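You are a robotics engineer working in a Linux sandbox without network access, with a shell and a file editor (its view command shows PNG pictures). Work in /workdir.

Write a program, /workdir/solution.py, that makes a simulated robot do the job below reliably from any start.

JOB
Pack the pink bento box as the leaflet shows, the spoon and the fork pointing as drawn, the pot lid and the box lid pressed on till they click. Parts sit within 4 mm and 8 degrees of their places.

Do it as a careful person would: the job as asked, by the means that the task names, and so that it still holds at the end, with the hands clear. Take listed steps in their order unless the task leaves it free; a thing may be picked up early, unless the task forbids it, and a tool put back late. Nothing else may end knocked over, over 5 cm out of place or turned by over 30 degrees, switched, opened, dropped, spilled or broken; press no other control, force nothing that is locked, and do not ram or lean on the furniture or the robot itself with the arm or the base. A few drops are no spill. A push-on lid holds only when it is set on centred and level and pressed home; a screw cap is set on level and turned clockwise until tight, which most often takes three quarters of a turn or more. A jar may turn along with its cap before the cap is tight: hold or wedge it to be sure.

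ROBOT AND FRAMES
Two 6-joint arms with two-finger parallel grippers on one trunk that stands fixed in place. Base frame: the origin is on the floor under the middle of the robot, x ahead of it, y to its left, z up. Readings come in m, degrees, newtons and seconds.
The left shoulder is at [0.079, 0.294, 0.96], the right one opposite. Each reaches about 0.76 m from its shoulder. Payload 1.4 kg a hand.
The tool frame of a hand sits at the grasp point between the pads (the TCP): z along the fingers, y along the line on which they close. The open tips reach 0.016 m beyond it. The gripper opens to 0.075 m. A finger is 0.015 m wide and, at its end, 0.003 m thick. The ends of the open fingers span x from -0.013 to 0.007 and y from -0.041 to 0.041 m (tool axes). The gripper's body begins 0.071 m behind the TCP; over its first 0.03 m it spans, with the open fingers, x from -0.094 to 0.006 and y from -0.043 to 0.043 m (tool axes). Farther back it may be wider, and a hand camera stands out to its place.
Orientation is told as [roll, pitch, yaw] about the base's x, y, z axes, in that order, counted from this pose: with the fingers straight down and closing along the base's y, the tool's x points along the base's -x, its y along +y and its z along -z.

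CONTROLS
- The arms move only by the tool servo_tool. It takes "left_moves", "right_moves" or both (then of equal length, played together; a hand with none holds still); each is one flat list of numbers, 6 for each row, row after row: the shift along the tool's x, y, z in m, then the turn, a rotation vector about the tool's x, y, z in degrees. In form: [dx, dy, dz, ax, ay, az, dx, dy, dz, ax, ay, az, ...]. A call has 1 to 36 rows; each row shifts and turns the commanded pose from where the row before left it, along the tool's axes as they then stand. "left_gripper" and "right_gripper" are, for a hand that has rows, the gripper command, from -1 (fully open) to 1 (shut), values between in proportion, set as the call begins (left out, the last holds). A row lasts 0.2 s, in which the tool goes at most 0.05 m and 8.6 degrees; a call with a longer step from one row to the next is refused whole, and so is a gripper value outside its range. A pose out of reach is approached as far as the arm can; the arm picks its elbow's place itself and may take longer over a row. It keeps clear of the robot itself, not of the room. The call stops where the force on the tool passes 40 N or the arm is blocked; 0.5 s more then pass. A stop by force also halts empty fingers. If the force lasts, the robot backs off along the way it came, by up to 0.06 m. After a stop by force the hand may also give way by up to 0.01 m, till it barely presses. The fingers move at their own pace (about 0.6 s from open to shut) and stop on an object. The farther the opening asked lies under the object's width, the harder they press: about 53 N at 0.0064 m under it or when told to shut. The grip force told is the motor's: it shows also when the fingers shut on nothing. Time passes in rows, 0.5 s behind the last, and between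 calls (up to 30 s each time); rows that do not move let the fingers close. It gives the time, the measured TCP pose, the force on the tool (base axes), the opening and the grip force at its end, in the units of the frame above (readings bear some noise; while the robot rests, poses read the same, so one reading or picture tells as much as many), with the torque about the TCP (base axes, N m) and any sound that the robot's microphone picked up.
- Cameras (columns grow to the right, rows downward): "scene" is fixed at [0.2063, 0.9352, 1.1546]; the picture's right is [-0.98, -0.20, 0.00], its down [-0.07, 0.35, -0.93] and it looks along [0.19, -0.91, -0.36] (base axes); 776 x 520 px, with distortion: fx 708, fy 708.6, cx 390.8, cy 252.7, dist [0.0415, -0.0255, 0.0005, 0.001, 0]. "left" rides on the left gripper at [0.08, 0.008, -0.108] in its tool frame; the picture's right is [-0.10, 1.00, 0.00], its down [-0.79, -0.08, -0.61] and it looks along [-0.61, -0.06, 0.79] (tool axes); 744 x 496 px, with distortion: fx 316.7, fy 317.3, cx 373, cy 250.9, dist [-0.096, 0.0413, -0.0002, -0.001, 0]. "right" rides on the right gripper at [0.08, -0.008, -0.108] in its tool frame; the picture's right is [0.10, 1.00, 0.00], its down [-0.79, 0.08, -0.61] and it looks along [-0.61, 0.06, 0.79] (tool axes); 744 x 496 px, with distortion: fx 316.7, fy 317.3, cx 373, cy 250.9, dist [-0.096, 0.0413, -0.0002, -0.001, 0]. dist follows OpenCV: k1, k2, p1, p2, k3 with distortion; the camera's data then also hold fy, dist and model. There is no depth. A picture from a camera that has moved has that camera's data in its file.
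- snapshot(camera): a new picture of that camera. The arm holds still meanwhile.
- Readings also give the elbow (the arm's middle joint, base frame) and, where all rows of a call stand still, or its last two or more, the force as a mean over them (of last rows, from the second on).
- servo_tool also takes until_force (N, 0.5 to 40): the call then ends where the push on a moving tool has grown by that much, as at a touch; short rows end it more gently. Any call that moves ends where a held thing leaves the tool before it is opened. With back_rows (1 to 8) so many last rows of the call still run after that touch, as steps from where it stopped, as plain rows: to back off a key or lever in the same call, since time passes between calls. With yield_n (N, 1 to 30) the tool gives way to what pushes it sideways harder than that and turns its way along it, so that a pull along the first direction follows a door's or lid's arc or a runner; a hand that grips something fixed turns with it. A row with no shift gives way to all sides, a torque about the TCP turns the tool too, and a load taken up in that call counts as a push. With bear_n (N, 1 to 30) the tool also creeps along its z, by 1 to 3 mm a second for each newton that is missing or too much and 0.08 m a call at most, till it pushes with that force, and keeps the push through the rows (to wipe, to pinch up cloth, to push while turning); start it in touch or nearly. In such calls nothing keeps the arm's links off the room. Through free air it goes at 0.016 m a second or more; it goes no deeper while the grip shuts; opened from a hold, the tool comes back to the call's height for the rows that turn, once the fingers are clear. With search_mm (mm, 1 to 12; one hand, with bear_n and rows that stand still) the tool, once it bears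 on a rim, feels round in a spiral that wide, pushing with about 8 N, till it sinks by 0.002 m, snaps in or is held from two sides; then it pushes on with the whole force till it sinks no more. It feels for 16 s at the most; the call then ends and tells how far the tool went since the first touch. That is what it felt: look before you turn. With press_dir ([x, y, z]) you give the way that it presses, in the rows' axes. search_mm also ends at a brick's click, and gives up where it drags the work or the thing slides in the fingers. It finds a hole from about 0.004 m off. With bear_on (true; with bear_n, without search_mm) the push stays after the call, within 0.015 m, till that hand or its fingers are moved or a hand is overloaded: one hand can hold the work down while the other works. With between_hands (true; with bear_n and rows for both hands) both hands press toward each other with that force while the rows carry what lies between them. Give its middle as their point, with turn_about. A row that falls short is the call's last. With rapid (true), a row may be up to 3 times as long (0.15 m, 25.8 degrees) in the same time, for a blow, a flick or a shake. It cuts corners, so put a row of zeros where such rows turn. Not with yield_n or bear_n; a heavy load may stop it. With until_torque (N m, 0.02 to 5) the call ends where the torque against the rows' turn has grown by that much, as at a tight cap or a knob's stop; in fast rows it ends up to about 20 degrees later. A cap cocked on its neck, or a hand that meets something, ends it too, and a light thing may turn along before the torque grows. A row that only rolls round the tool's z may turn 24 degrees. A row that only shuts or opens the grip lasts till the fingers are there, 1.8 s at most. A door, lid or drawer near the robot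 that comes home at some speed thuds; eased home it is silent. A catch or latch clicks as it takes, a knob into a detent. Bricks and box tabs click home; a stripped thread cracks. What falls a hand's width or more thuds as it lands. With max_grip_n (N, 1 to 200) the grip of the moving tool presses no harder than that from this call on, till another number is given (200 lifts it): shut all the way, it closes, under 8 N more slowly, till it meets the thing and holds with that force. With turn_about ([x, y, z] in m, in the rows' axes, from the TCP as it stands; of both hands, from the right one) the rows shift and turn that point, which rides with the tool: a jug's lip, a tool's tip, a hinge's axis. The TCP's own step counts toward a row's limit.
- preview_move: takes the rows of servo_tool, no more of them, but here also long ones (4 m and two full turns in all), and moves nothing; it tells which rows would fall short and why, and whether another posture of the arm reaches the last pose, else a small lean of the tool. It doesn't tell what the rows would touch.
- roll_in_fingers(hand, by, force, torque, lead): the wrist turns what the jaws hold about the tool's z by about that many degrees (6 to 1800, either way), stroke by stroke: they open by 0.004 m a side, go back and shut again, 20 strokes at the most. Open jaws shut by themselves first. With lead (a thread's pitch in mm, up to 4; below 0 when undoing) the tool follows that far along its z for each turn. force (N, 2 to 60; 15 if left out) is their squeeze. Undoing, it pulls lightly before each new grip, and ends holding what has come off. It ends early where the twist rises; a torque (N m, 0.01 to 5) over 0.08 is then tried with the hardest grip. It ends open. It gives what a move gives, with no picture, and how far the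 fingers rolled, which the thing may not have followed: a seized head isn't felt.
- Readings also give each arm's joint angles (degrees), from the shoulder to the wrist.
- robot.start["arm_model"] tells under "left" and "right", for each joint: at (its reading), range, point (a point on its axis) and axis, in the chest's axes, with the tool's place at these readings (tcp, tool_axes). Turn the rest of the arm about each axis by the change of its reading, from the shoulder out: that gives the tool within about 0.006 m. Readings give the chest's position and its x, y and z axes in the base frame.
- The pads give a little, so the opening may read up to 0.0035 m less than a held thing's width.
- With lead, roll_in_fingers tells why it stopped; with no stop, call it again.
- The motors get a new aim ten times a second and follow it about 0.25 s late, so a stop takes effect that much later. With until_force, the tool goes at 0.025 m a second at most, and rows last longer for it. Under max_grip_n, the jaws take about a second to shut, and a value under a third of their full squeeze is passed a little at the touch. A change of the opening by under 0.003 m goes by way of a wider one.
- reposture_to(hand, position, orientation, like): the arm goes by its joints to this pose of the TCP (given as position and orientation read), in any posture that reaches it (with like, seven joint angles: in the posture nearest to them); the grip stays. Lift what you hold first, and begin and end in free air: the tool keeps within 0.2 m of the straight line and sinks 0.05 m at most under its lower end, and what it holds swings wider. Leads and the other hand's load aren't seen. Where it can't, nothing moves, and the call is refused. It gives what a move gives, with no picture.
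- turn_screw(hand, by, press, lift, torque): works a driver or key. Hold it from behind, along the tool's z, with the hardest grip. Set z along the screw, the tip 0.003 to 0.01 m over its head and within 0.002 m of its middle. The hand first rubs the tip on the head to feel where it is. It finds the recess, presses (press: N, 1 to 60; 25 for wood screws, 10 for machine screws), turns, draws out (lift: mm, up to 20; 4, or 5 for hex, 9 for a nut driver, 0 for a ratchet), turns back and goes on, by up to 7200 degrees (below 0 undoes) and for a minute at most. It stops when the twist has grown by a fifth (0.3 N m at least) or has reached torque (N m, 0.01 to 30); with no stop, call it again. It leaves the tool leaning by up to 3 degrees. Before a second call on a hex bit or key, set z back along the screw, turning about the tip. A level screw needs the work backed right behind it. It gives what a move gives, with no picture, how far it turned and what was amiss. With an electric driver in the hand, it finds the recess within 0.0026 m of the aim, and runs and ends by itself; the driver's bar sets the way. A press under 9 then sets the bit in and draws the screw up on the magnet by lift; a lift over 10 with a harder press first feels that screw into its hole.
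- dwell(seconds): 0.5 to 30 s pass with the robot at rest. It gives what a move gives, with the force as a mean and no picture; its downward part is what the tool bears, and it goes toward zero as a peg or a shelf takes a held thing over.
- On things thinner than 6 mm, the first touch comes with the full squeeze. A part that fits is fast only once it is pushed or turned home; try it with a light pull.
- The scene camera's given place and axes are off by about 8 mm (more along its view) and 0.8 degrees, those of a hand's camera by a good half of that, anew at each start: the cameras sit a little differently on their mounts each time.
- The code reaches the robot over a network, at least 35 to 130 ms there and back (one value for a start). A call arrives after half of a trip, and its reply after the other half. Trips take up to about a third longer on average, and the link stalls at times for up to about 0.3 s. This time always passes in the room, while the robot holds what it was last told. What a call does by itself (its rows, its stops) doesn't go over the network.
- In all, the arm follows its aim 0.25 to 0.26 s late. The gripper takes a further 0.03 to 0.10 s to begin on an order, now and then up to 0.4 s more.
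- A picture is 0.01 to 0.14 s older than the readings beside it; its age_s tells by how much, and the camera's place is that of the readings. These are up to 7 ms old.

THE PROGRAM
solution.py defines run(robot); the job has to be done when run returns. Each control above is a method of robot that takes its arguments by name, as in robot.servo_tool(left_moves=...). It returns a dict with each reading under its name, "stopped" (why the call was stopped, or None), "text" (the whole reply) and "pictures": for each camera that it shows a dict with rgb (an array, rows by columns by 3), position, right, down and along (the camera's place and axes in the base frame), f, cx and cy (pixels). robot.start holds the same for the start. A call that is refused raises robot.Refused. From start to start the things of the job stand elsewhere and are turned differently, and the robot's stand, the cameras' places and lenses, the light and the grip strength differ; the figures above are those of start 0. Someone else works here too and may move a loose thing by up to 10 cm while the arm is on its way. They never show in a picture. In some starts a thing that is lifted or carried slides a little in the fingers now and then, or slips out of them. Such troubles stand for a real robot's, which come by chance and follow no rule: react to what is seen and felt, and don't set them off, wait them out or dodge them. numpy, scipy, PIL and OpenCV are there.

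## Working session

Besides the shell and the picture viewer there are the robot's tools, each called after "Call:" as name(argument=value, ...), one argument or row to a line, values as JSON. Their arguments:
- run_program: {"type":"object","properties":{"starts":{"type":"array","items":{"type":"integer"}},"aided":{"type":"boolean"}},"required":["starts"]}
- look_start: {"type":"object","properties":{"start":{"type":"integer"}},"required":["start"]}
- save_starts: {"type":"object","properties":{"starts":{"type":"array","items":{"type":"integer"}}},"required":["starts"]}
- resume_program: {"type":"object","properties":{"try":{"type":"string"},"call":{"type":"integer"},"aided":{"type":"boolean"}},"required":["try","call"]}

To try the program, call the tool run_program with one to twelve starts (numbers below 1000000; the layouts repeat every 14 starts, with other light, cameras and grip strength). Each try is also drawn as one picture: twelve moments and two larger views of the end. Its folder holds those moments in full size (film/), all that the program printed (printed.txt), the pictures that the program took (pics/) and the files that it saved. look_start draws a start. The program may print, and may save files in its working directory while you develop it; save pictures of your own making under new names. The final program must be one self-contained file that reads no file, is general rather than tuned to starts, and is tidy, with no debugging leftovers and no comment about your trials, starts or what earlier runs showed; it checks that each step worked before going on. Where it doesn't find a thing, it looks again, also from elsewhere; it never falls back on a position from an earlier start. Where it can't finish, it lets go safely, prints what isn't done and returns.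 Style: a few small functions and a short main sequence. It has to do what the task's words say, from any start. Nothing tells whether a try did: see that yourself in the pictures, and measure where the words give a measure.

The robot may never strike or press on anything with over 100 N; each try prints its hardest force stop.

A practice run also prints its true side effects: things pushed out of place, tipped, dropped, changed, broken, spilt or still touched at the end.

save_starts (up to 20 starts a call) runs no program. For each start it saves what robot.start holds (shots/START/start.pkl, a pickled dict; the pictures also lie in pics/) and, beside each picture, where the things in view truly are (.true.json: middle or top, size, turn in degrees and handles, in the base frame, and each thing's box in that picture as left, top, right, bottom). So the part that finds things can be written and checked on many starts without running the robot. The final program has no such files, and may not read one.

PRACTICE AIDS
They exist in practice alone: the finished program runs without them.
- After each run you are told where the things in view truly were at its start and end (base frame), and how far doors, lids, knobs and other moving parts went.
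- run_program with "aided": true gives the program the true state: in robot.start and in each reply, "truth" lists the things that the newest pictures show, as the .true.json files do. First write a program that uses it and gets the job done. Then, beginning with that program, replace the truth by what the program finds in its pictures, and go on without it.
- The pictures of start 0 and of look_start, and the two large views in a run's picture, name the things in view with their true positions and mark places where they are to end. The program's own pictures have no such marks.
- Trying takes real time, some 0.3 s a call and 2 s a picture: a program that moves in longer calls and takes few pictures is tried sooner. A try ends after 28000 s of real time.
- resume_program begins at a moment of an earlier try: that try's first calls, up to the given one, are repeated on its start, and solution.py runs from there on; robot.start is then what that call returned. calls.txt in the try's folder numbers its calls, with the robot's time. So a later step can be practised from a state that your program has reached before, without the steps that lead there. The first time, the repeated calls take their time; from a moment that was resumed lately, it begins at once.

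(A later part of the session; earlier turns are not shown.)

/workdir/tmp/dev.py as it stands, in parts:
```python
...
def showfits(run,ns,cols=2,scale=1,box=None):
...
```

Call:
run_program(
  starts=[16],
  aided=true,
)

```text
start 16: the program ran to its end; ended at 643 s after 412 calls; force stops 0; side effects: bento pot is still touched; bento pot lid is still touched; bento long is still touched; bento short is still touched; picture: runs/018_start16/film.png
truly, at the start (base frame, m): pink bento box middle [0.394, -0.086, 0.774], turned 58.0 degrees; long white divider middle [0.683, 0.183, 0.763], turned -6.0 degrees; short teal divider middle [0.586, 0.117, 0.767], turned -90.0 degrees; rice roll middle [0.445, 0.185, 0.763], turned 93.0 degrees; rice roll middle [0.59, 0.027, 0.759], turned 161.0 degrees; rice roll middle [0.492, 0.278, 0.763], turned -136.0 degrees; rice roll middle [0.593, -0.076, 0.759], turned 50.0 degrees; yellow fluted cup middle [0.467, 0.412, 0.756], turned 68.0 degrees; cherry tomato middle [0.545, 0.112, 0.761], turned -19.0 degrees; white sauce pot middle [0.373, 0.373, 0.755], turned 74.0 degrees; cream cutlery deck middle [0.398, -0.317, 0.757], turned -90.0 degrees; blue baby spoon middle [0.398, -0.443, 0.755], turned -180.0 degrees; orange baby fork middle [0.544, -0.443, 0.755], turned -180.0 degrees; green pot lid middle [0.697, 0.251, 0.753], turned -46.0 degrees; teal bento lid middle [0.544, -0.317, 0.762], turned -90.0 degrees; yellow tray middle [0.471, -0.345, 0.751], turned -90.0 degrees
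truly, at the end (base frame, m): pink bento box middle [0.412, -0.042, 0.774], turned 171.0 degrees; long white divider middle [0.413, -0.042, 0.767], turned -99.0 degrees; short teal divider middle [0.369, -0.034, 0.767], turned -9.0 degrees; rice roll middle [0.473, -0.079, 0.763], turned 64.0 degrees; rice roll middle [0.44, -0.019, 0.763], turned -139.0 degrees; rice roll middle [0.482, -0.027, 0.763], turned -177.0 degrees; rice roll middle [0.433, -0.069, 0.763], turned 4.0 degrees; yellow fluted cup middle [0.373, -0.005, 0.76], turned -27.0 degrees; cherry tomato middle [0.545, 0.112, 0.761], turned -19.0 degrees; cream cutlery deck middle [0.398, -0.317, 0.757], turned -90.0 degrees; blue baby spoon middle [0.398, -0.443, 0.755], turned -180.0 degrees; orange baby fork middle [0.544, -0.443, 0.755], turned -180.0 degrees; green pot lid middle [0.365, -0.068, 0.772], turned -149.0 degrees; teal bento lid middle [0.544, -0.317, 0.762], turned -90.0 degrees; blue tray middle [0.471, 0.185, 0.752], turned -90.0 degrees; yellow tray middle [0.471, -0.345, 0.751], turned -90.0 degrees
.7 23.0 0.4 -0.6 0.4] F [-0.4 0.2 0.8] w 32.3
   [395] fit pot 0.00/0.00 moved [-0.0 0.0 0.0 -0.0 0.0 -0.0] true [6.6 24.7 -18.5 0.1 0.2 0.0] tilt 3
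   [396] go z18.0 x0.4 y3.0 off [-0.2 1.7 16.8 -0.1 -0.3 0.3] F [0.0 0.2 0.2] w 32.3
   [397] go z13.0 x0.4 y3.0 off [-0.6 2.9 15.1 0.1 0.1 0.0] F [0.6 -0.4 0.6] w 32.3
   [398] go z9.0 x0.4 y3.0 off [-1.1 3.5 10.1 0.3 0.2 -0.0] F [-0.1 -0.7 0.7] w 32.3
   [399] goT z0.0 x0.4 y3.0 off [-2.1 6.1 8.1 0.8 0.8 -0.2] F [0.3 -0.1 2.2] w 32.3
   [400] go P5 x-2.1 y6.1 z8.1 off [-1.5 5.6 5.8 -0.3 -0.4 0.1] F [-1.7 0.3 6.1] w 32.3
   [401] go P12 x-1.5 y5.6 z5.8 off [-0.5 7.5 -1.3 -0.3 -1.7 0.9] F [-1.6 -1.9 12.8] w 32.3
   [402] go P20 x-0.5 y7.5 z-1.3 off [4.0 8.9 -8.9 -1.6 -3.9 0.9] F [-5.2 5.3 29.6] w 31.9
   [403] go z50.0 off [-0.6 2.9 46.2 0.2 -0.4 -0.4] F [2.0 -1.0 -1.2] w 31.9
   [404] go z25.0 off [1.0 0.0 23.0 -0.4 -0.5 0.1] F [0.0 0.3 0.3] w 31.9
   [405] fit box 0.36/0.68 moved [-0.2 0.3 -0.8 0.6 -0.2 -1.0] true [6.0 16.0 2.8 0.7 -0.0 2.8] tilt 0
   [405] look 0.61/0.38 [-0.8 0.0 -0.7 -0.1 -0.3 0.1] slid 0.55 true [1.0 -4.2 23.0] yaw 0.0 tilt 3 off [0.8 1.1 24.4 -0.8 -0.2 1.1] F [0.0 0.3 0.3] w 31.9
   [405] fit pot 0.00/0.00 moved [0.0 0.0 0.0 -0.0 -0.0 -0.0] true [4.7 22.1 -19.9 0.7 -0.0 -0.0] tilt 3
   [406] go z18.0 x-0.0 y-0.0 off [0.8 -1.5 15.7 -0.6 0.1 -0.1] F [-1.3 0.6 -0.4] w 31.9
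   [407] go z13.0 x-0.0 y-0.0 off [-1.2 -0.0 14.2 0.2 0.1 0.1] F [-0.6 0.6 0.2] w 31.9
   [408] go z9.0 x-0.0 y-0.0 off [-1.7 2.0 13.8 0.6 0.8 -0.2] F [0.1 -0.6 1.3] w 31.9
   [409] goT z0.0 x-0.0 y-0.0 off [-3.4 4.8 10.6 1.6 0.5 0.2] F [-1.9 -0.2 4.0] w 31.9
   [410] go P5 x-3.4 y4.8 z10.6 off [-1.3 5.2 8.3 0.1 -0.8 -0.1] F [-2.8 0.5 6.3] w 31.9
   [411] go P12 x-1.3 y5.2 z8.3 off [-0.6 6.1 2.1 -0.2 -2.2 1.1] F [0.0 -2.8 13.7] w 31.9
   [412] go P20 x-0.6 y6.1 z2.1 off [3.2 7.6 -7.0 -1.2 -4.1 0.8] F [-5.7 4.7 27.4] w 31.9
the pot lid does not click
FAIL Traceback (most recent call last):
  File "solution.py", line 1337, in run
    ok=pack(sc,STEPS[i],packed);th=list(packed)[-1];print('  END',th.name,ok,rel(th.name,th.pose,place_of(STEPS[i])))
  File "solution.py", line 1234, in pack
    bring(scene, thing, place, step.set_down, box)
    ~~~~~^^^^^^^^^^^^^^^^^^^^^^^^^^^^^^^^^^^^^^^^^
  File "solution.py", line 1192, in bring
    return set_down(Carry(scene, thing, move, place, box))
  File "solution.py", line 1103, in cap_pot
    raise Trouble('the pot lid does not click')
<run_path>.Trouble: the pot lid does not click
```

```bash
cd /workdir/runs/018_start16; sed -n 1,125p printed.txt | cut -c1-190
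```

```text
STOCK 18 leaflet ?, spoon 6/-0, long divider 8/1
== surveyed call 23 t=37 cpu=60
  plan box right 0.2 [434. -11. 805. -32.  20.   0.] b60 -> 0.0 [329. -59. 805.  90.  20.   0.] b102 
   [25] fit box 0.95/0.76 moved [2.8 -2.9 4.0 0.5 -0.3 -0.0] true [1.1 -1.4 4.0 0.5 -0.3 0.2] tilt 0
   [29] fit box 0.89/0.73 moved [0.0 -2.4 -1.1 -0.4 0.2 -0.4] true [1.2 -3.8 2.9 0.1 -0.1 -0.2] tilt 0
   [32] gripped w 2.5 slid [0.5 0.0 1.5 -0.0 0.0 -0.0]
   [36] look 0.70/0.64 [0.7 0.1 -2.0 -0.5 0.7 -0.1] slid 0.74 true [-1.3 -0.6 5.8 1.4 -1.3 0.2] tilt 2 off [-3.7 -9.4 30.8 -1.4 1.3 -0.8] F [0.8 0.4 -0.2] w 2.8
   [37] go z25.0 off [-1.7 -0.6 25.9 -0.1 0.3 0.4] F [-0.4 -0.5 -0.8] w 2.8
   [38] go z25.0 off [0.5 1.0 25.5 0.3 -0.0 -0.0] F [0.5 -0.4 -0.8] w 2.8
   [39] go z25.0 off [-1.5 -0.7 25.0 -0.3 0.3 0.2] F [-0.3 -0.5 -1.4] w 2.8
   [40] look 0.68/0.64 [0.1 0.0 -0.3 -0.1 -0.0 -0.0] slid 0.71 true [-1.4 -2.3 4.0 0.3 -0.4 0.3] tilt 1 off [-1.6 -0.7 25.0 -0.3 0.4 0.3] F [-0.3 -0.5 -1.4] w 2.8
   [41] go z17.0 off [0.3 -0.8 17.1 0.2 -0.1 -0.0] F [0.0 1.0 -0.1] w 2.8
   [42] go z10.0 off [0.4 1.4 9.1 0.2 -0.0 0.1] F [-0.3 -0.3 -1.2] w 2.8
   [43] go z5.0 off [0.9 -0.6 4.8 -0.2 -0.1 -0.1] F [1.4 1.3 -1.2] w 2.8
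   [44] goT z0.0 off [1.1 1.8 3.1 0.2 -0.1 0.1] F [-0.5 -0.4 -0.6] w 2.8
== step 0 long divider call 48 t=99 cpu=63
  plan long divider left 1.7 [646. 180. 784.  -5.  30.   0.] b30 -> 1.9 [415. -22. 787. -90.  30.   0.] b74 
   [51] fit long divider 0.73/1.00 moved [-7.9 -7.2 0.5 0.7 -0.1 -0.7] true [-4.0 -0.2 0.5 0.7 -0.1 -0.2] tilt 0
   [55] fit long divider 0.62/1.00 moved [-11.6 1.6 -3.8 1.9 -0.1 -0.4] true [-15.6 1.5 -3.2 2.6 -0.2 -0.6] tilt 0
   [55] fit long divider 0.18/0.51 moved [4.1 1.0 -0.6 -0.0 -0.2 -3.7] true [27.9 -111.9 -0.1 0.1 -0.1 86.3] tilt 0
   [55] fit long divider 0.26/0.39 moved [0.2 -1.5 -0.2 -0.0 -0.6 -6.8] true [30.2 -79.3 0.4 0.5 -0.5 83.2] tilt 0
   [55] fit long divider 0.06/0.79 moved [-2.8 1.3 2.4 -0.1 0.1 2.4] true [-25.3 23.3 2.9 -0.1 0.1 -3.6] tilt 0
the long divider is not where it was
   [58] fit long divider 0.58/0.95 moved [0.2 -1.9 -1.3 0.8 -0.2 1.4] true [-15.4 -0.4 -1.3 0.8 -0.2 0.7] tilt 0
   [58] fit long divider 0.43/0.83 moved [-4.9 -2.9 -1.4 -0.5 0.0 -4.6] true [37.9 -0.3 -1.4 -0.5 -0.0 1.4] tilt 0
   [58] fit long divider 0.61/0.96 moved [9.0 4.0 2.0 0.0 -0.0 -6.2] true [-3.2 2.2 2.0 0.0 -0.0 -0.2] tilt 0
   [58] fit long divider 0.34/0.41 moved [5.6 0.5 0.2 0.1 0.0 -0.9] true [26.3 -80.8 0.2 0.1 0.1 83.1] tilt 0
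  plan long divider left 1.6 [647. 189. 786.  -6.  30.   0.] b30 -> 1.9 [415. -22. 787. -90.  30.   0.] b74 
   [60] fit long divider 0.57/1.00 moved [-6.0 3.5 -1.8 0.2 -0.2 0.0] true [-2.7 1.3 0.2 0.2 -0.2 -0.2] tilt 0
   [60] fit long divider 0.23/0.55 moved [2.3 -1.7 -0.5 0.0 -0.2 -2.9] true [24.5 -122.5 1.5 0.2 -0.2 87.1] tilt 0
   [60] fit long divider 0.19/0.64 moved [6.0 0.0 0.2 0.1 -0.2 -4.1] true [26.2 -81.9 2.2 0.2 -0.1 86.0] tilt 0
   [60] fit long divider 0.00/0.00 moved [0.0 0.0 0.0 0.0 0.0 -0.0] true [-101.7 76.4 2.0 0.0 0.0 -24.0] tilt 0
   [64] fit long divider 0.54/1.00 moved [-6.9 2.4 -3.1 1.9 0.1 -0.6] true [-9.6 3.7 -2.9 2.1 -0.1 -0.8] tilt 0
   [64] fit long divider 0.21/0.55 moved [0.2 0.8 -1.4 0.0 -0.4 -3.6] true [24.0 -124.9 -1.2 0.4 -0.3 86.4] tilt 0
   [64] fit long divider 0.17/0.45 moved [5.9 -4.6 -0.9 -0.0 -0.4 -4.7] true [29.2 -82.7 -0.7 0.3 -0.4 85.3] tilt 0
   [64] fit long divider 0.01/0.33 moved [0.0 1.5 0.0 -0.0 -0.0 0.5] true [-69.9 74.2 0.2 -0.0 -0.0 -17.5] tilt 0
the long divider is not where it was
   [67] fit long divider 0.59/1.00 moved [-0.7 -2.5 -0.3 0.4 -0.0 0.2] true [-3.5 -1.2 -0.3 0.4 -0.0 0.0] tilt 0
   [67] fit long divider 0.39/0.78 moved [0.2 1.5 1.9 0.3 -0.3 -6.2] true [26.5 -51.5 1.9 0.5 -0.0 83.8] tilt 0
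   [67] fit long divider 0.34/0.43 moved [8.6 -0.1 0.2 0.0 -0.0 -1.8] true [25.6 -80.1 0.2 0.0 0.0 82.3] tilt 0
   [67] fit long divider 0.58/0.96 moved [-4.9 -2.3 0.9 0.1 -0.0 -0.2] true [1.7 -1.8 0.9 0.1 -0.0 -0.2] tilt 0
  plan long divider left 1.0 [653. 188. 784.  -6.  35.  -0.] b41 -> 3.5 [415. -21. 787. -90.  35.   0.] b79 
   [69] fit long divider 0.55/1.00 moved [-4.9 0.9 1.7 0.8 0.3 -0.1] true [-8.4 -0.3 1.4 1.2 0.3 -0.1] tilt 0
   [69] fit long divider 0.00/0.00 moved [-0.0 0.0 0.0 0.0 0.0 -0.0] true [33.9 -132.7 -0.3 0.0 0.0 90.0] tilt 0
   [69] fit long divider 0.45/0.15 moved [2.0 -2.6 0.5 0.0 0.2 -0.8] true [39.2 -86.7 0.2 -0.1 0.2 89.2] tilt 0
   [69] fit long divider 0.26/0.69 moved [2.5 -1.7 0.6 -0.1 -0.8 -1.8] true [38.1 -49.6 0.3 0.5 -0.7 88.2] tilt 0
the long divider is not where it was
   [72] fit long divider 0.74/1.00 moved [2.2 0.2 -1.4 0.3 -0.1 -0.1] true [-1.2 -1.0 -1.4 0.3 -0.1 -0.1] tilt 0
  plan long divider left 1.0 [651. 188. 783.  -6.  35.  -0.] b42 -> 3.5 [415. -21. 787. -90.  35.   0.] b79 
   [74] fit long divider 0.55/1.00 moved [-10.7 3.1 -2.7 1.3 -0.2 0.1] true [-11.9 2.1 -4.0 1.5 -0.4 0.0] tilt 0
   [74] fit long divider 0.26/0.48 moved [2.1 -1.2 -0.3 0.0 -0.2 -2.6] true [28.9 -127.6 -1.7 0.1 -0.1 87.4] tilt 0
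   [74] fit long divider 0.17/0.37 moved [5.8 -0.3 0.3 0.0 -0.1 -2.8] true [31.0 -83.4 -1.1 0.1 -0.1 87.2] tilt 0
   [74] fit long divider 0.51/1.00 moved [-7.2 1.0 -2.8 -1.5 -0.1 -5.7] true [14.3 -2.2 -4.1 -1.5 -0.1 0.3] tilt 0
   [78] fit long divider 0.64/1.00 moved [-13.0 1.0 -5.6 0.6 -0.5 -0.6] true [-24.9 3.2 -9.7 2.2 -0.9 -0.6] tilt 0
   [78] fit long divider 0.00/0.00 moved [0.0 0.0 0.0 0.0 0.0 -0.0] true [38.3 -132.8 -4.0 0.0 0.0 90.0] tilt 0
   [78] fit long divider 0.00/0.00 moved [0.0 0.0 0.0 0.0 0.0 -0.0] true [38.2 -96.3 -4.0 0.0 0.0 90.0] tilt 0
   [78] fit long divider 0.00/0.00 moved [0.0 0.0 0.0 0.0 0.0 -0.0] true [-91.2 79.7 -4.0 0.0 0.0 -18.0] tilt 0
the long divider is not where it was
   [81] fit long divider 0.58/1.00 moved [8.2 -2.1 -2.4 0.7 -0.1 1.5] true [-16.7 1.0 -2.4 0.7 -0.1 0.9] tilt 0
   [81] fit long divider 0.62/0.62 moved [-1.2 -2.1 0.5 -0.0 0.1 0.1] true [-78.8 34.0 0.5 -0.0 0.1 0.1] tilt 0
   [81] fit long divider 0.33/0.44 moved [8.4 0.5 0.1 0.1 -0.0 -1.4] true [25.1 -80.8 0.1 0.1 0.0 82.6] tilt 0
   [81] fit long divider 0.47/0.88 moved [-0.1 -2.0 1.3 0.1 -0.3 -6.3] true [26.5 -52.8 1.3 0.3 -0.1 83.7] tilt 0
  plan long divider left 58.9 [721. 145. 782.  -6.  55.   0.] b38 -> 2.3 [385. 187. 786. -90.  55.   0.] b108 STOP
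   [83] fit long divider 0.53/0.44 moved [5.7 1.5 -0.0 0.2 0.2 0.8] true [-73.1 35.6 0.5 0.2 0.3 0.9] tilt 0
   [83] fit long divider 0.04/0.12 moved [0.0 -0.9 -0.0 -0.0 0.0 -0.4] true [-74.5 145.3 0.5 -0.0 0.0 -36.4] tilt 0
   [83] fit long divider 0.00/0.00 moved [0.0 0.0 0.0 0.0 0.0 -0.0] true [-125.1 42.1 0.5 0.0 0.0 -6.0] tilt 0
   [83] fit long divider 0.00/0.00 moved [-0.0 0.0 0.0 0.0 0.0 -0.0] true [-217.4 50.6 0.5 0.0 0.0 -6.0] tilt 0
the long divider is not where it was
   [86] fit long divider 0.53/0.83 moved [-2.6 -1.2 0.9 0.2 0.1 0.1] true [-81.4 32.9 0.9 0.2 0.1 0.2] tilt 0
   [86] fit long divider 0.00/0.00 moved [0.0 -0.0 0.0 0.0 0.0 -0.0] true [-73.2 138.9 0.0 0.0 0.0 -24.0] tilt 0
   [86] fit long divider 0.83/1.00 moved [-3.4 -0.2 -0.2 1.1 -0.1 -0.3] true [-7.2 -0.2 -0.2 1.1 -0.1 -0.3] tilt 0
   [86] fit long divider 0.46/0.70 moved [1.0 2.4 0.2 0.1 -0.0 -4.1] true [25.0 -84.2 0.2 0.1 0.1 85.9] tilt 0
  plan long divider left 1.1 [657. 187. 784.  -6.  35.  -1.] b38 -> 3.5 [415. -21. 787. -90.  35.   0.] b79 
   [88] fit long divider 0.61/1.00 moved [-0.8 -1.2 -0.3 -0.3 0.1 0.5] true [-8.1 -1.3 -0.6 0.8 -0.0 0.2] tilt 0
   [88] fit long divider 0.28/0.45 moved [2.5 -0.4 -0.6 0.0 -0.2 -2.3] true [30.4 -128.4 -0.8 0.1 -0.1 87.7] tilt 0
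   [88] fit long divider 0.37/1.00 moved [-5.3 -1.9 1.6 0.1 0.1 -0.4] true [-87.2 32.2 1.4 0.1 0.1 -0.4] tilt 0
   [88] fit long divider 0.24/0.52 moved [3.9 -2.0 -0.9 -0.1 -0.1 -2.6] true [34.7 -82.8 -1.2 0.1 -0.1 87.4] tilt 0
   [92] fit long divider 0.55/1.00 moved [-7.3 2.8 -4.6 1.2 -0.0 -0.7] true [-15.4 1.6 -5.1 2.0 -0.1 -0.6] tilt 0
   [92] fit long divider 0.23/0.47 moved [1.0 0.4 -1.3 -0.0 -0.5 -3.7] true [29.7 -121.5 -1.9 0.4 -0.4 86.3] tilt 0
   [92] fit long divider 0.33/0.36 moved [-0.7 -5.5 0.0 -0.0 -0.2 -4.2] true [35.4 -86.7 -0.6 0.1 -0.2 85.8] tilt 0
   [92] fit long divider 0.10/0.40 moved [6.7 -5.3 -0.6 0.0 0.0 -2.2] true [-35.5 40.3 -1.2 0.0 0.0 -44.2] tilt 0
   [95] gripped w 2.2 slid [-1.7 0.0 -1.0 0.0 -0.4 -0.0]
   [99] fit box 0.77/0.90 moved [1.7 3.1 3.4 1.1 0.0 -0.4] true [2.7 3.1 3.4 1.1 0.0 -0.4] tilt 0
   [99] look 0.94/0.53 [1.2 -1.2 -1.1 -0.1 0.1 -0.4] slid 0.97 true [0.0 -17.0 79.0] yaw 26.0 tilt 1 off [-5.5 -6.1 72.1 -1.1 0.8 26.7] F [0.2 0.0 1.7] w 2.2
   [100] go z65.0 yaw25.0 off [-0.2 -0.9 63.7 -0.4 0.3 24.8] F [0.7 -1.2 0.9] w 2.2
   [101] go z59.0 yaw25.0 off [0.4 -0.2 57.9 -0.2 -0.3 25.0] F [-0.5 0.9 0.5] w 2.2
   [102] go z48.0 yaw25.0 off [0.2 0.9 48.5 0.2 0.1 24.9] F [-0.7 0.4 1.9] w 2.2
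   [103] goT z47.0 yaw10.0 off [2.8 5.2 48.8 0.8 -0.0 9.4] F [-2.5 2.1 0.7] w 2.2
   [104] goT z47.0 off [2.1 4.4 48.7 0.6 -0.0 -0.4] F [-1.4 0.7 0.5] w 2.2
   [105] go z48.0 x0.0 y4.4 off [1.6 7.7 48.8 0.6 -0.3 -0.2] F [-2.0 1.4 0.3] w 2.2
   [106] fit box 0.74/0.93 moved [0.4 -1.6 0.1 -0.5 -0.2 0.1] true [3.1 1.5 3.5 0.6 -0.2 -0.3] tilt 0
   [106] look 0.91/0.49 [0.6 -0.1 -0.4 -0.2 -0.1 0.2] slid 0.91 true [0.0 -4.0 55.0] yaw -1.0 tilt 2 off [1.4 8.1 48.8 1.2 0.2 -0.4] F [-2.0 1.4 0.3] w 2.2
   [107] go z43.0 x0.0 y8.1 off [-0.5 9.0 47.6 0.4 0.1 -0.1] F [-3.1 2.0 2.2] w 2.2
   [108] go z39.0 x0.0 y8.1 off [-2.9 11.3 46.5 0.9 0.7 0.0] F [-0.4 0.0 2.8] w 2.2
   [109] go z48.0 x-0.0 y11.3 off [1.9 9.7 40.5 -0.4 -0.2 -0.1] F [-2.3 1.9 0.0] w 2.2
   [110] fit box 0.72/0.95 moved [0.6 -1.5 -0.0 -0.0 -0.1 0.1] true [3.7 1.0 3.4 0.6 -0.2 -0.2] tilt 0
   [110] look 0.70/0.44 [-0.7 -0.1 -0.6 -0.1 0.1 0.1] slid 0.70 true [0.0 -1.0 48.0] yaw 0.0 tilt 0 off [1.4 11.3 41.3 -0.6 -0.0 -0.2] F [-2.3 1.9 0.0] w 2.2
   [111] go z43.0 x0.0 y11.3 off [-0.5 10.5 41.1 -0.3 -0.1 0.4] F [2.4 -1.2 -0.7] w 2.2
   [112] go z39.0 x0.0 y11.3 off [-0.7 11.0 39.8 -0.3 0.3 -0.1] F [-0.6 0.1 0.5] w 2.2
   [113] goT z28.0 x0.0 y11.3 off [0.1 9.9 25.6 -0.5 -0.1 0.0] F [0.0 -0.1 1.2] w 2.2
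   [114] fit box 0.70/0.93 moved [-1.5 -1.2 0.1 0.4 -0.1 -0.2] true [1.2 -0.2 3.5 0.9 -0.4 -0.3] tilt 0
   [114] look 0.58/0.21 [-0.8 -0.0 -0.6 -0.0 0.2 0.0] slid 0.47 true [0.0 -1.0 33.0] yaw 0.0 tilt 1 off [1.6 11.5 26.2 -1.0 0.0 0.2] F [0.0 -0.1 1.2] w 2.2
   [115] goT z17.5 x1.6 y11.5 off [2.1 11.5 15.2 -0.3 0.3 -0.2] F [-1.0 0.2 0.2] w 2.2
   [116] goT z2.0 x2.1 y11.5 off [2.9 10.8 -0.5 -0.2 -0.1 0.1] F [0.6 -0.7 -0.4] w 2.2
   [117] goT z-3.0 x2.9 y10.8 off [3.0 10.9 -3.2 -0.0 0.0 -0.0] F [0.2 -0.2 1.6] w 2.2
   [123] fit box 0.86/0.95 moved [4.0 0.7 -0.3 -0.2 0.3 -0.1] true [3.2 1.5 3.3 0.8 -0.1 -0.4] tilt 0
   [123] fit long divider 0.76/0.86 moved [-2.6 0.2 -0.3 0.5 0.0 -0.2] true [-0.2 -2.9 2.0 0.4 -0.7 -0.6] tilt 0
  END long divider True [0.0 -1.0 1.0] yaw 0.0 tilt 0
== step 1 short divider call 122 t=205 cpu=85
  plan short divider left 2.6 [586. 124. 788. -90.  25.   7.] b35 -> 0.2 [361. -54. 791.  -0.  25.  -1.] b74 
   [125] fit short divider 0.88/1.00 moved [-1.9 1.3 0.3 -0.3 0.0 -0.8] true [-0.4 0.3 0.3 -0.3 0.0 -0.4] tilt 0
   [129] fit short divider 0.93/1.00 moved [-1.9 0.8 0.1 0.5 0.1 -0.2] true [-2.3 1.1 0.3 0.2 0.1 -0.6] tilt 0
   [132] gripped w 2.1 slid [-0.2 0.0 1.9 0.0 -0.0 0.0]
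   [136] fit box 0.94/0.82 moved [-0.2 0.2 0.3 -0.0 -0.0 -0.0] true [3.0 1.7 3.6 0.8 -0.1 -0.4] tilt 0
   [136] look 0.59/0.60 [-0.9 -0.2 -0.1 0.0 -0.2 -0.2] slid 0.57 true [-4.3 -1.0 73.0] yaw 0.0 tilt 0 off [-7.0 -0.3 71.4 0.3 0.2 -0.1] F [0.1 -0.3 0.4] w 2.1
   [137] go z65.0 x-7.0 off [-5.6 -1.8 62.9 -0.4 -0.4 0.0] F [-0.2 -0.1 0.9] w 2.1
   [138] go z59.0 x-7.0 off [-8.3 1.5 61.4 0.5 0.2 -0.0] F [1.6 -1.9 0.0] w 2.1
   [139] go z48.0 x-7.0 off [-6.3 -0.8 46.6 -0.2 -0.2 0.3] F [-0.8 2.4 0.4] w 2.1
   [140] goT z47.0 x2.5 off [-0.6 0.1 47.5 -0.0 0.2 0.2] F [1.6 -2.3 -0.3] w 2.1
   [141] go z48.0 x-0.6 y0.0 off [-1.1 -1.2 47.5 -0.3 0.0 0.0] F [-1.2 1.4 0.0] w 2.1
   [142] fit box 0.87/0.88 moved [0.9 -0.8 0.7 0.0 0.4 -0.1] true [2.0 0.9 4.3 0.8 0.3 -0.6] tilt 0
   [142] look 0.56/0.52 [-0.2 -0.0 0.1 0.1 -0.1 -0.1] slid 0.58 true [0.7 -1.0 49.0] yaw 0.0 tilt 0 off [-2.6 -0.2 47.1 -0.2 -0.2 0.2] F [-1.2 1.4 0.0] w 2.1
   [143] go z43.0 x-2.6 y0.0 off [-4.1 2.1 45.1 0.4 0.3 -0.1] F [1.0 -1.6 0.2] w 2.1
   [144] go z39.0 x-2.6 y0.0 off [-3.2 0.6 40.3 0.1 0.1 -0.1] F [0.8 0.5 0.0] w 2.1
   [145] goT z28.0 x-2.6 y0.0 off [-2.1 0.6 27.6 -0.2 -0.1 -0.1] F [0.5 0.0 0.4] w 2.1
```

```bash
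cd /workdir/runs/018_start16; sed -n 126,400p printed.txt | grep -v "\] go z[0-9.]* off" | cut -c1-170 | head -120
```

```text
   [146] fit box 0.83/0.85 moved [0.6 0.6 -0.7 0.0 0.1 -0.3] true [2.6 1.5 3.6 0.8 0.3 -0.8] tilt 0
   [146] look 0.54/0.34 [0.4 -0.0 0.2 0.0 -0.2 0.0] slid 0.55 true [-0.3 -1.0 30.0] yaw 0.0 tilt 0 off [-2.5 0.2 28.0 -0.2 -0.0 0.1] F [0.5 0.0 0.4] w 2.1
   [147] goT z17.5 x-2.5 y0.2 off [-2.8 0.2 16.4 -0.1 -0.1 -0.0] F [1.2 -1.8 0.6] w 2.1
   [148] goT z2.0 x-2.8 y0.2 off [-1.8 0.0 1.6 -0.3 -0.0 -0.0] F [-0.3 -0.3 0.1] w 2.1
   [149] goT z-3.0 x-1.8 y0.0 off [-2.0 -0.7 -0.8 -0.2 -0.0 0.0] F [0.0 0.0 3.1] w 2.1
   [155] fit box 0.89/0.94 moved [-0.8 -2.7 0.2 0.3 -0.4 0.1] true [1.7 -0.1 3.8 1.1 -0.0 0.2] tilt 0
   [155] fit short divider 0.68/0.97 moved [0.6 2.2 -0.4 4.1 -0.5 0.0] true [1.6 2.4 2.4 5.2 -0.5 -0.8] tilt 0
  END short divider True [0.7 -0.2 1.0] yaw 1.0 tilt 0
== step 2 roll call 154 t=245 cpu=87
  plan roll right 0.8 [584. -79. 778.  20.  25.   0.] b37 -> 5.5 [427. -77. 786. -21.  25.  -1.] b86 
   [158] fit roll 0.75/1.00 moved [5.5 0.3 6.5 -0.2 1.1 -1.1] true [1.7 -1.0 6.5 -0.3 1.1 0.0] tilt 0
   [162] fit roll 0.79/1.00 moved [1.2 -1.3 -1.8 -0.3 1.1 -1.8] true [3.0 -2.3 4.8 -0.6 2.3 0.0] tilt 0
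   [165] gripped w 33.4 slid [-3.6 0.0 -7.2 0.0 -0.3 0.0]
   [169] fit box 0.94/0.45 moved [-2.8 -0.9 -0.0 -1.5 -0.3 0.2] true [-1.1 -1.0 3.7 -0.4 -0.3 0.5] tilt 0
   [169] look 0.51/0.92 [1.4 -0.1 1.5 0.1 0.1 -0.0] slid 0.37 true [2.9 0.3 65.0] yaw 0.0 tilt 3 off [3.4 0.4 66.4 1.9 -0.6 -0.2] F [-0.6 -0.4 1.3] w 33.4
   [173] fit box 0.94/0.42 moved [-1.1 1.0 0.0 -0.3 0.0 -0.1] true [-2.3 -0.0 3.7 -0.8 -0.3 0.3] tilt 0
   [173] look 0.51/0.88 [-0.8 0.0 1.0 0.1 0.1 -0.0] slid 0.51 true [0.9 -1.8 26.0] yaw 0.0 tilt 2 off [-0.4 -1.3 26.6 0.2 0.1 0.1] F [0.6 0.1 0.1] w 33.4
   [177] goT z0.0 off [-2.7 -1.9 3.3 -0.3 0.6 0.1] F [0.2 0.1 0.7] w 33.4
   [183] fit box 0.95/0.81 moved [2.7 2.8 1.7 0.3 -0.1 -1.2] true [0.5 -0.1 5.4 -0.5 -0.4 0.2] tilt 0
   [183] fit roll 0.55/0.91 moved [-4.0 -4.2 0.2 0.7 -0.4 0.0] true [-1.1 -1.1 4.2 0.2 -0.8 0.0] tilt 0
  END roll False [-2.5 -3.3 1.0] yaw 0.0 tilt 0
== step 3 roll call 182 t=287 cpu=91
  plan roll left 1.0 [583.  33. 778. -60.  35.   0.] b40 -> 7.4 [427. -29. 786.   8.  35.   1.] b71 
   [186] fit roll 0.68/1.00 moved [2.5 -1.5 3.7 0.7 0.4 -0.3] true [-1.4 -1.4 3.7 0.7 0.4 -0.0] tilt 0
   [186] fit roll 0.68/1.00 moved [-2.5 3.5 3.7 0.7 0.4 -0.5] true [-1.4 -1.4 3.7 0.7 0.4 -0.0] tilt 0
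   [186] fit roll 0.02/0.34 moved [-3.5 4.4 -1.3 -0.0 -0.0 0.0] true [112.6 27.0 -1.3 -0.0 -0.0 0.0] tilt 0
   [186] fit roll 0.08/0.65 moved [-12.8 -5.7 -1.3 0.0 -0.1 -0.1] true [93.4 -37.8 -1.3 0.0 -0.1 -0.0] tilt 0
   [190] fit roll 0.69/1.00 moved [0.8 -1.7 0.7 1.3 0.2 0.2] true [-0.6 -3.1 4.3 2.0 0.6 -0.0] tilt 0
   [190] fit roll 0.70/1.00 moved [-4.1 8.0 0.5 1.8 0.6 -0.4] true [-0.4 -3.4 4.2 1.8 0.6 -0.0] tilt 0
   [190] fit roll 0.69/1.00 moved [5.8 -9.2 0.7 1.9 0.6 0.6] true [-0.6 -3.1 4.4 1.9 0.6 -0.0] tilt 0
   [190] fit roll 0.21/0.44 moved [5.0 -1.8 1.1 -0.0 -0.0 -0.0] true [116.1 41.9 4.8 -0.0 -0.0 -0.0] tilt 0
   [193] gripped w 33.2 slid [0.5 0.0 0.1 0.0 0.1 0.0]
   [197] fit box 0.96/0.39 moved [2.3 1.8 -1.3 1.2 0.4 -0.4] true [2.8 1.7 4.1 0.7 -0.1 -0.3] tilt 0
   [197] look 0.65/0.97 [3.5 0.1 -2.1 0.2 -0.8 -0.1] slid 0.49 true [-2.8 3.5 77.0] yaw 0.0 tilt 2 off [-2.9 3.2 79.1 -0.6 0.9 -0.1] F [0.4 -1.9 1.2] w 33.2
   [201] fit box 0.82/0.35 moved [-1.1 -2.2 -0.6 -0.0 -0.0 0.1] true [1.7 -0.5 3.4 0.7 -0.1 -0.1] tilt 0
   [201] look 0.47/0.75 [-0.2 0.0 0.2 0.1 0.0 -0.0] slid 0.43 true [0.3 0.6 24.0] yaw 0.0 tilt 2 off [1.2 0.8 25.9 0.2 0.2 0.0] F [0.6 -1.0 0.7] w 33.2
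   [205] goT z0.0 off [-0.6 0.4 2.0 -0.1 0.1 -0.1] F [-1.7 2.0 1.4] w 33.2
   [211] fit box 0.87/0.94 moved [2.2 1.1 -0.2 0.2 0.1 -0.2] true [3.8 1.6 3.3 0.9 -0.0 -0.3] tilt 0
   [211] fit roll 0.63/0.82 moved [-2.9 0.3 -1.4 -0.8 -1.8 -1.3] true [2.3 2.5 0.5 0.1 -1.8 -0.0] tilt 0
  END roll True [-1.6 -0.5 1.0] yaw 0.0 tilt 0
== step 4 roll call 210 t=330 cpu=97
  plan roll left 0.5 [438. 187. 782.  -1.  35.   0.] b114 -> 3.5 [463. -82. 785. -22.  35.  -1.] b61 
   [213] fit roll 0.77/1.00 moved [-1.2 -0.5 3.3 0.2 1.0 0.6] true [-1.6 1.9 3.3 0.2 1.0 -0.0] tilt 0
   [217] fit roll 0.78/1.00 moved [-1.0 -0.9 -1.0 -0.0 0.2 0.5] true [-2.6 1.0 2.4 0.1 1.2 0.0] tilt 0
   [220] gripped w 32.9 slid [0.8 0.0 -0.5 0.0 0.2 0.0]
   [224] fit box 0.97/0.38 moved [-2.2 -0.7 0.3 -0.2 -0.0 0.2] true [1.7 0.9 3.6 0.7 -0.0 -0.1] tilt 0
   [224] look 0.60/0.94 [0.2 0.1 -0.4 -0.1 -0.0 0.1] slid 0.60 true [-0.6 -0.6 71.0] yaw 0.0 tilt 1 off [1.1 -0.5 72.2 0.2 0.2 -0.2] F [1.5 -0.5 0.7] w 32.9
   [228] fit box 0.82/0.43 moved [0.4 -1.0 0.2 -0.2 0.0 -0.1] true [2.1 -0.1 3.8 0.5 -0.0 -0.2] tilt 0
   [228] look 0.46/0.94 [-0.3 -0.1 0.6 -0.1 0.6 0.1] slid 0.35 true [-2.6 0.3 24.0] yaw 0.0 tilt 1 off [-1.8 0.6 24.8 0.1 -0.3 0.2] F [-1.0 0.0 0.9] w 32.9
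   [232] goT z0.0 off [-0.1 -0.1 2.0 -0.2 0.2 0.1] F [-1.1 1.7 1.6] w 32.9
   [238] fit box 0.85/0.94 moved [1.8 1.5 -0.5 0.4 0.0 -0.1] true [3.9 1.4 3.3 0.9 0.0 -0.3] tilt 0
   [238] fit roll 0.64/0.98 moved [-3.6 -0.7 -0.8 -1.4 -1.4 -0.1] true [3.0 2.7 1.9 -0.5 -1.4 0.0] tilt 0
  END roll False [-2.5 -1.7 1.0] yaw 0.0 tilt 0
== step 5 roll call 237 t=367 cpu=101
  plan roll left 0.5 [487. 276. 782.  49.  35.   0.] b94 -> 3.9 [465. -32. 784.  18.  35.  -1.] b56 
   [240] fit roll 0.76/1.00 moved [-1.2 -0.9 2.9 -0.5 0.5 0.6] true [-1.3 1.9 2.9 -0.5 0.5 0.0] tilt 0
   [244] fit roll 0.79/1.00 moved [0.1 -0.9 -2.2 -1.2 1.2 1.3] true [-1.1 1.0 0.6 -1.7 1.7 -0.0] tilt 0
   [247] gripped w 32.8 slid [-0.7 0.0 -0.0 0.0 0.0 0.0]
   [251] fit box 0.95/0.38 moved [-1.4 -1.4 -0.1 -0.3 0.2 0.1] true [2.5 0.1 3.1 0.6 0.2 -0.2] tilt 0
   [251] look 0.56/0.94 [1.3 0.3 -1.3 -0.3 -0.5 0.2] slid 0.46 true [3.3 1.3 71.0] yaw 0.0 tilt 2 off [2.8 2.4 72.2 -0.1 0.1 -0.5] F [0.5 -1.1 1.2] w 32.8
   [255] fit box 0.84/0.41 moved [-0.8 -1.0 0.9 -0.1 -0.2 -0.2] true [1.7 -0.9 4.0 0.5 0.0 -0.3] tilt 0
   [255] look 0.38/0.94 [-0.1 -0.1 0.1 -0.1 0.3 0.0] slid 0.34 true [1.3 -0.8 23.0] yaw 0.0 tilt 2 off [1.3 0.4 24.6 0.2 0.0 0.2] F [1.2 -1.5 -0.8] w 32.8
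   [259] goT z0.0 off [0.0 -0.7 1.5 -0.3 -0.2 -0.1] F [-0.6 1.9 0.9] w 32.8
   [265] fit box 0.86/0.95 moved [2.5 1.7 -1.2 0.2 -0.1 0.0] true [4.2 0.8 2.8 0.7 -0.1 -0.3] tilt 0
   [265] fit roll 0.69/0.86 moved [-4.6 0.8 -0.6 -1.0 -1.8 0.5] true [2.1 1.8 0.8 -0.2 -1.9 0.0] tilt 0
  END roll False [-2.7 0.1 1.0] yaw 0.0 tilt 0
== step 6 pot call 264 t=406 cpu=106
  plan pot left 0.1 [368. 370. 770.  70.  25.   0.] b118 -> 0.8 [363. -76. 777. -92.  26.  -0.] b71 
   [267] fit pot 0.82/1.00 moved [2.7 2.4 1.6 1.4 -0.6 -0.1] true [-0.9 4.4 1.6 1.4 -0.6 0.0] tilt 0
   [271] fit pot 0.63/1.00 moved [0.6 -0.2 -0.9 0.7 0.1 -1.1] true [-0.4 4.3 0.8 2.2 -0.5 -0.0] tilt 0
   [271] fit pot 0.63/1.00 moved [-2.1 -3.2 -0.6 1.7 -0.4 -0.9] true [-0.6 3.7 1.0 1.7 -0.4 0.0] tilt 0
   [271] fit pot 0.37/1.00 moved [-2.1 7.6 2.8 -0.1 -0.1 -0.1] true [-128.0 71.9 4.5 -0.1 -0.1 -0.0] tilt 0
   [271] fit pot 0.00/0.45 moved [0.0 0.0 0.0 0.0 0.0 0.0] true [-25.9 66.9 1.6 0.0 0.0 0.0] tilt 0
   [274] gripped w 31.1 slid [-0.1 0.0 -0.2 0.0 -0.2 0.0]
   [278] fit box 0.95/0.43 moved [-1.0 0.3 0.6 0.0 -0.1 0.1] true [3.2 1.2 3.5 0.8 -0.2 -0.2] tilt 0
   [278] look 0.50/0.93 [2.0 0.0 -0.2 0.0 -0.0 0.0] slid 0.51 true [0.0 -7.8 66.0] yaw 0.0 tilt 2 off [-0.7 -6.2 67.0 -0.6 -0.1 0.5] F [-1.7 1.1 0.7] w 31.1
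   [282] fit box 0.79/0.60 moved [-0.5 -0.8 0.3 -0.1 -0.1 -0.2] true [2.7 0.3 3.7 0.7 -0.2 -0.4] tilt 0
   [282] look 0.07/0.80 [0.3 -0.0 -0.1 0.0 0.3 -0.0] slid 0.05 true [0.8 -2.7 23.0] yaw 0.0 tilt 2 off [0.5 -1.1 23.1 -0.2 0.0 0.2] F [0.4 -1.5 -0.5] w 31.1
   [286] goT z0.0 off [0.3 0.9 1.0 0.2 0.2 -0.2] F [0.5 -1.5 1.5] w 31.1
   [292] fit box 0.87/0.94 moved [-0.9 -1.2 -0.4 0.2 0.3 0.4] true [1.8 -0.9 3.3 0.9 0.0 0.0] tilt 0
   [292] fit pot 0.84/0.87 moved [-0.1 -0.7 1.3 1.2 0.4 0.0] true [1.9 -0.9 4.0 2.2 0.4 0.0] tilt 0
  END pot True [-0.2 -0.8 1.0] yaw 0.0 tilt 0
== step 7 cup call 291 t=451 cpu=111
  plan cup left 0.1 [466. 415. 773.   0.  10.   0.] b77 -> 2.6 [367. -21. 779. -92.  11.   0.] b67 
   [294] fit cup 0.92/1.00 moved [-0.4 1.6 -0.1 0.0 -0.0 0.3] true [0.6 4.2 -0.1 0.0 -0.0 -0.0] tilt 0
   [298] fit cup 0.88/1.00 moved [-0.3 0.3 0.2 0.2 0.2 0.0] true [0.2 4.5 0.2 0.2 0.2 -0.0] tilt 0
   [301] gripped w 42.8 slid [-0.5 0.0 -0.1 0.0 0.1 0.0]
   [305] fit box 0.92/0.88 moved [1.1 1.0 -0.0 -0.2 -0.2 -0.3] true [2.9 0.0 3.3 0.7 -0.2 -0.3] tilt 0
   [305] look 0.60/0.99 [-2.0 -0.4 0.1 -0.5 -0.4 0.1] slid 0.59 true [-3.1 -4.3 75.0] yaw 0.0 tilt 2 off [-3.5 -0.2 72.1 0.5 0.8 0.5] F [0.7 0.4 1.0] w 42.1
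   [309] fit box 0.83/0.82 moved [0.8 1.0 0.1 0.1 0.3 -0.0] true [3.7 1.1 3.4 0.8 0.1 -0.3] tilt 0
   [309] look 0.56/0.81 [1.3 0.3 -2.9 -0.5 -1.3 0.1] slid 0.58 true [-2.1 -4.3 29.0] yaw 0.0 tilt 1 off [-2.3 -2.3 29.0 1.2 0.2 0.0] F [-0.6 0.8 -0.3] w 42.1
   [313] goT z0.0 off [0.4 0.0 0.2 -0.2 -0.2 -0.0] F [-0.1 -0.1 3.2] w 42.1
   [319] fit box 0.89/0.94 moved [-1.4 -1.6 -0.4 0.2 -0.1 0.3] true [2.3 -0.5 3.0 1.0 -0.1 0.0] tilt 0
   [319] fit cup 0.93/0.94 moved [0.5 -1.9 0.2 -0.1 -0.1 -0.4] true [2.0 -0.3 1.6 0.9 -0.2 -0.0] tilt 0
  END cup True [0.8 -2.2 1.0] yaw 0.0 tilt 0
== step 8 pot lid call 318 t=490 cpu=115
  plan pot lid left 1.4 [684. 251. 766.  -0.  40.   0.] b40 -> 2.2 [ 366.  -72.  787. -102.   41.    0.] b81 
   [321] fit pot lid 0.99/1.00 moved [9.4 2.4 -0.9 -0.1 -0.2 -0.4] true [4.0 2.2 -0.9 -0.1 -0.2 -0.0] tilt 0
   [325] fit pot lid 0.93/1.00 moved [-0.8 -1.8 2.2 0.3 -1.2 0.9] true [3.2 0.3 1.4 0.2 -1.4 -0.0] tilt 0
   [328] gripped w 31.6 slid [0.7 0.0 0.7 0.0 -0.3 0.0]
   [332] fit box 0.90/0.49 moved [1.3 2.7 0.6 -0.4 -0.0 -0.5] true [3.5 2.1 3.6 0.7 -0.1 -0.5] tilt 0
   [332] look 0.80/0.82 [-0.6 -0.2 -0.7 0.0 -0.1 -0.0] slid 0.78 true [-5.0 -8.0 58.0] yaw 0.0 tilt 2 off [-5.4 -5.1 57.6 0.1 0.4 1.2] F [0.4 0.8 0.8] w 31.6
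   [335] fit box 0.66/0.61 moved [0.6 -0.1 -0.3 0.1 -0.1 0.1] true [4.2 2.0 3.3 0.8 -0.3 -0.4] tilt 0
   [335] look 0.51/0.80 [-0.5 -0.3 0.4 0.0 0.5 -0.0] slid 0.53 true [-0.2 -2.8 26.0] yaw 0.0 tilt 1 off [-0.1 1.4 26.0 -0.6 0.1 0.0] F [0.7 0.2 1.0] w 31.6
   [335] fit pot 0.69/0.45 moved [0.3 1.7 0.2 -0.0 -0.0 -0.0] true [4.9 4.2 3.1 0.8 -0.3 -0.0] tilt 0
   [336] go z18.0 x-0.0 y-0.0 off [-1.2 -0.1 19.4 0.0 0.2 0.1] F [0.9 -0.7 -0.1] w 31.6
   [337] go z13.0 x-0.0 y-0.0 off [0.7 0.2 12.4 0.1 -0.2 -0.1] F [-3.1 2.0 -0.4] w 31.6
   [338] go z9.0 x-0.0 y-0.0 off [1.1 -0.4 8.3 -0.2 -0.4 0.0] F [-0.1 0.6 0.6] w 31.6
   [339] goT z0.0 x-0.0 y-0.0 off [-1.1 1.1 3.6 0.0 0.2 -0.0] F [-0.3 0.4 1.8] w 31.6
   [340] !! heard: snap
   [340] go P5 x-1.1 y1.1 z3.6 off [0.6 -0.9 -0.5 -0.7 -0.3 0.1] F [0.9 -0.3 5.9] w 31.6
   [341] go P12 x0.6 y-0.9 z-0.5 off [0.3 -2.1 -3.1 -0.9 -1.1 0.3] F [-1.2 2.2 15.6] w 31.6
   [342] go P20 x0.3 y-2.1 z-3.1 off [5.0 -2.2 -12.3 -1.3 -3.7 1.0] F [-2.0 4.0 27.1] w 31.8
   [345] fit box 0.67/0.56 moved [-1.0 -0.2 0.3 -0.2 -0.1 -0.2] true [3.2 1.8 3.7 0.6 -0.3 -0.5] tilt 0
   [345] look 0.17/0.85 [1.9 -0.0 1.4 0.0 0.6 -0.0] slid 0.50 true [-4.6 -1.6 33.0] yaw 0.0 tilt 4 off [-3.6 -2.7 37.6 -9.9 2.5 0.2] F [-0.5 -0.3 1.3] w 31.8
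   [345] fit pot 0.06/0.38 moved [0.4 -3.5 -0.2 0.0 0.0 -0.0] true [9.4 -0.4 -30.0 0.7 -0.3 -0.0] tilt 4
   [346] go z18.0 x-0.0 y-0.0 off [-4.4 5.3 27.0 0.3 1.8 0.0] F [1.3 -0.6 -0.6] w 31.8
   [347] go z13.0 x-0.0 y-0.0 off [2.8 -1.4 8.0 -0.5 -0.4 -0.0] F [-0.4 0.1 0.3] w 31.8
   [348] go z9.0 x-0.0 y-0.0 off [0.9 -1.3 6.8 -0.1 -0.5 -0.0] F [-2.5 1.9 0.9] w 31.8
   [349] goT z0.0 x-0.0 y-0.0 off [1.2 0.7 5.4 0.3 -0.4 0.0] F [-0.1 0.6 2.5] w 31.8
```

```bash
cd /workdir/tmp; export OMP_NUM_THREADS=1 OPENBLAS_NUM_THREADS=1; python -c "
from dev import *
showfits('018',[51,55,58,60,72,92],3,1.6,(170,60,570,400))"
```

```text
(no output)
```

View /workdir/tmp/m0.png

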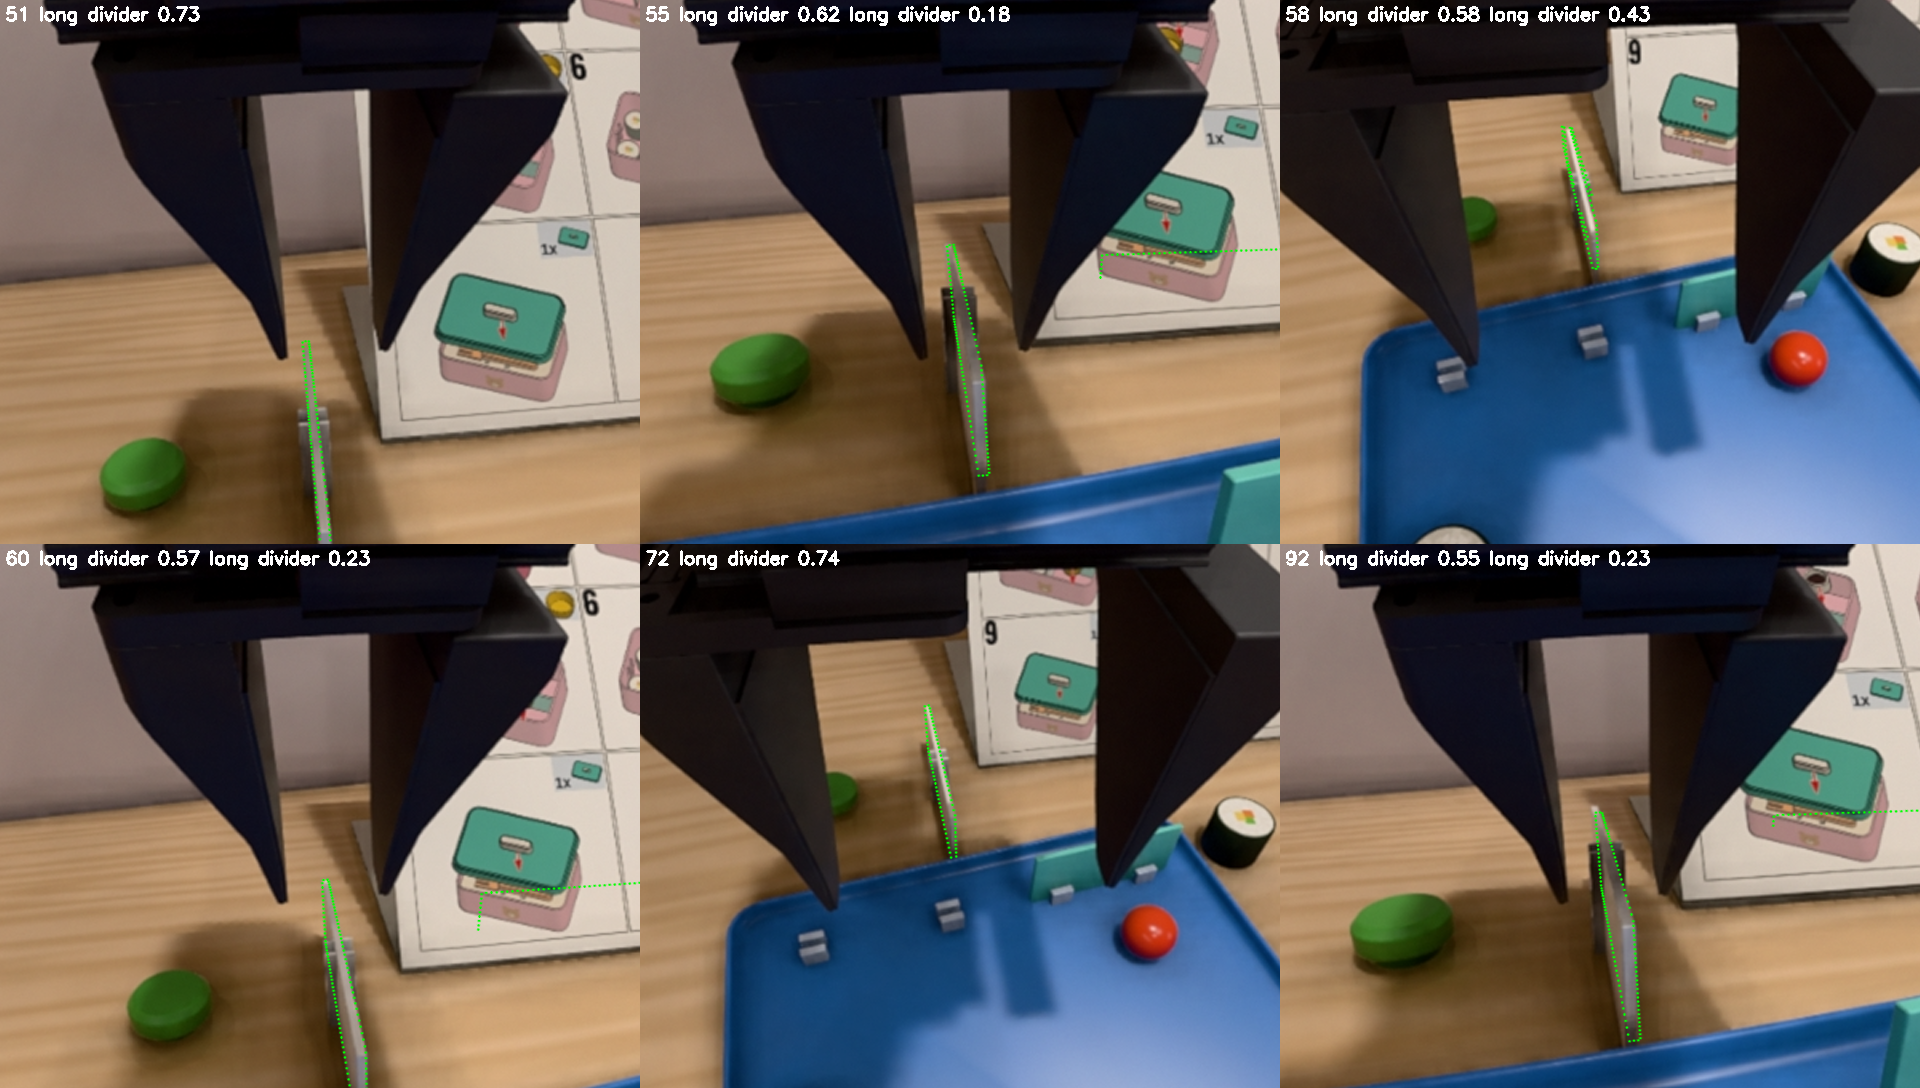

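```bash
cd /workdir/tmp; export OMP_NUM_THREADS=1 OPENBLAS_NUM_THREADS=1; python -c "
from dev import *
showfits('018',[99,142,173,255,282,309,335,265,162],3,2.4,(240,150,510,370))"
```

```text
(no output)
```

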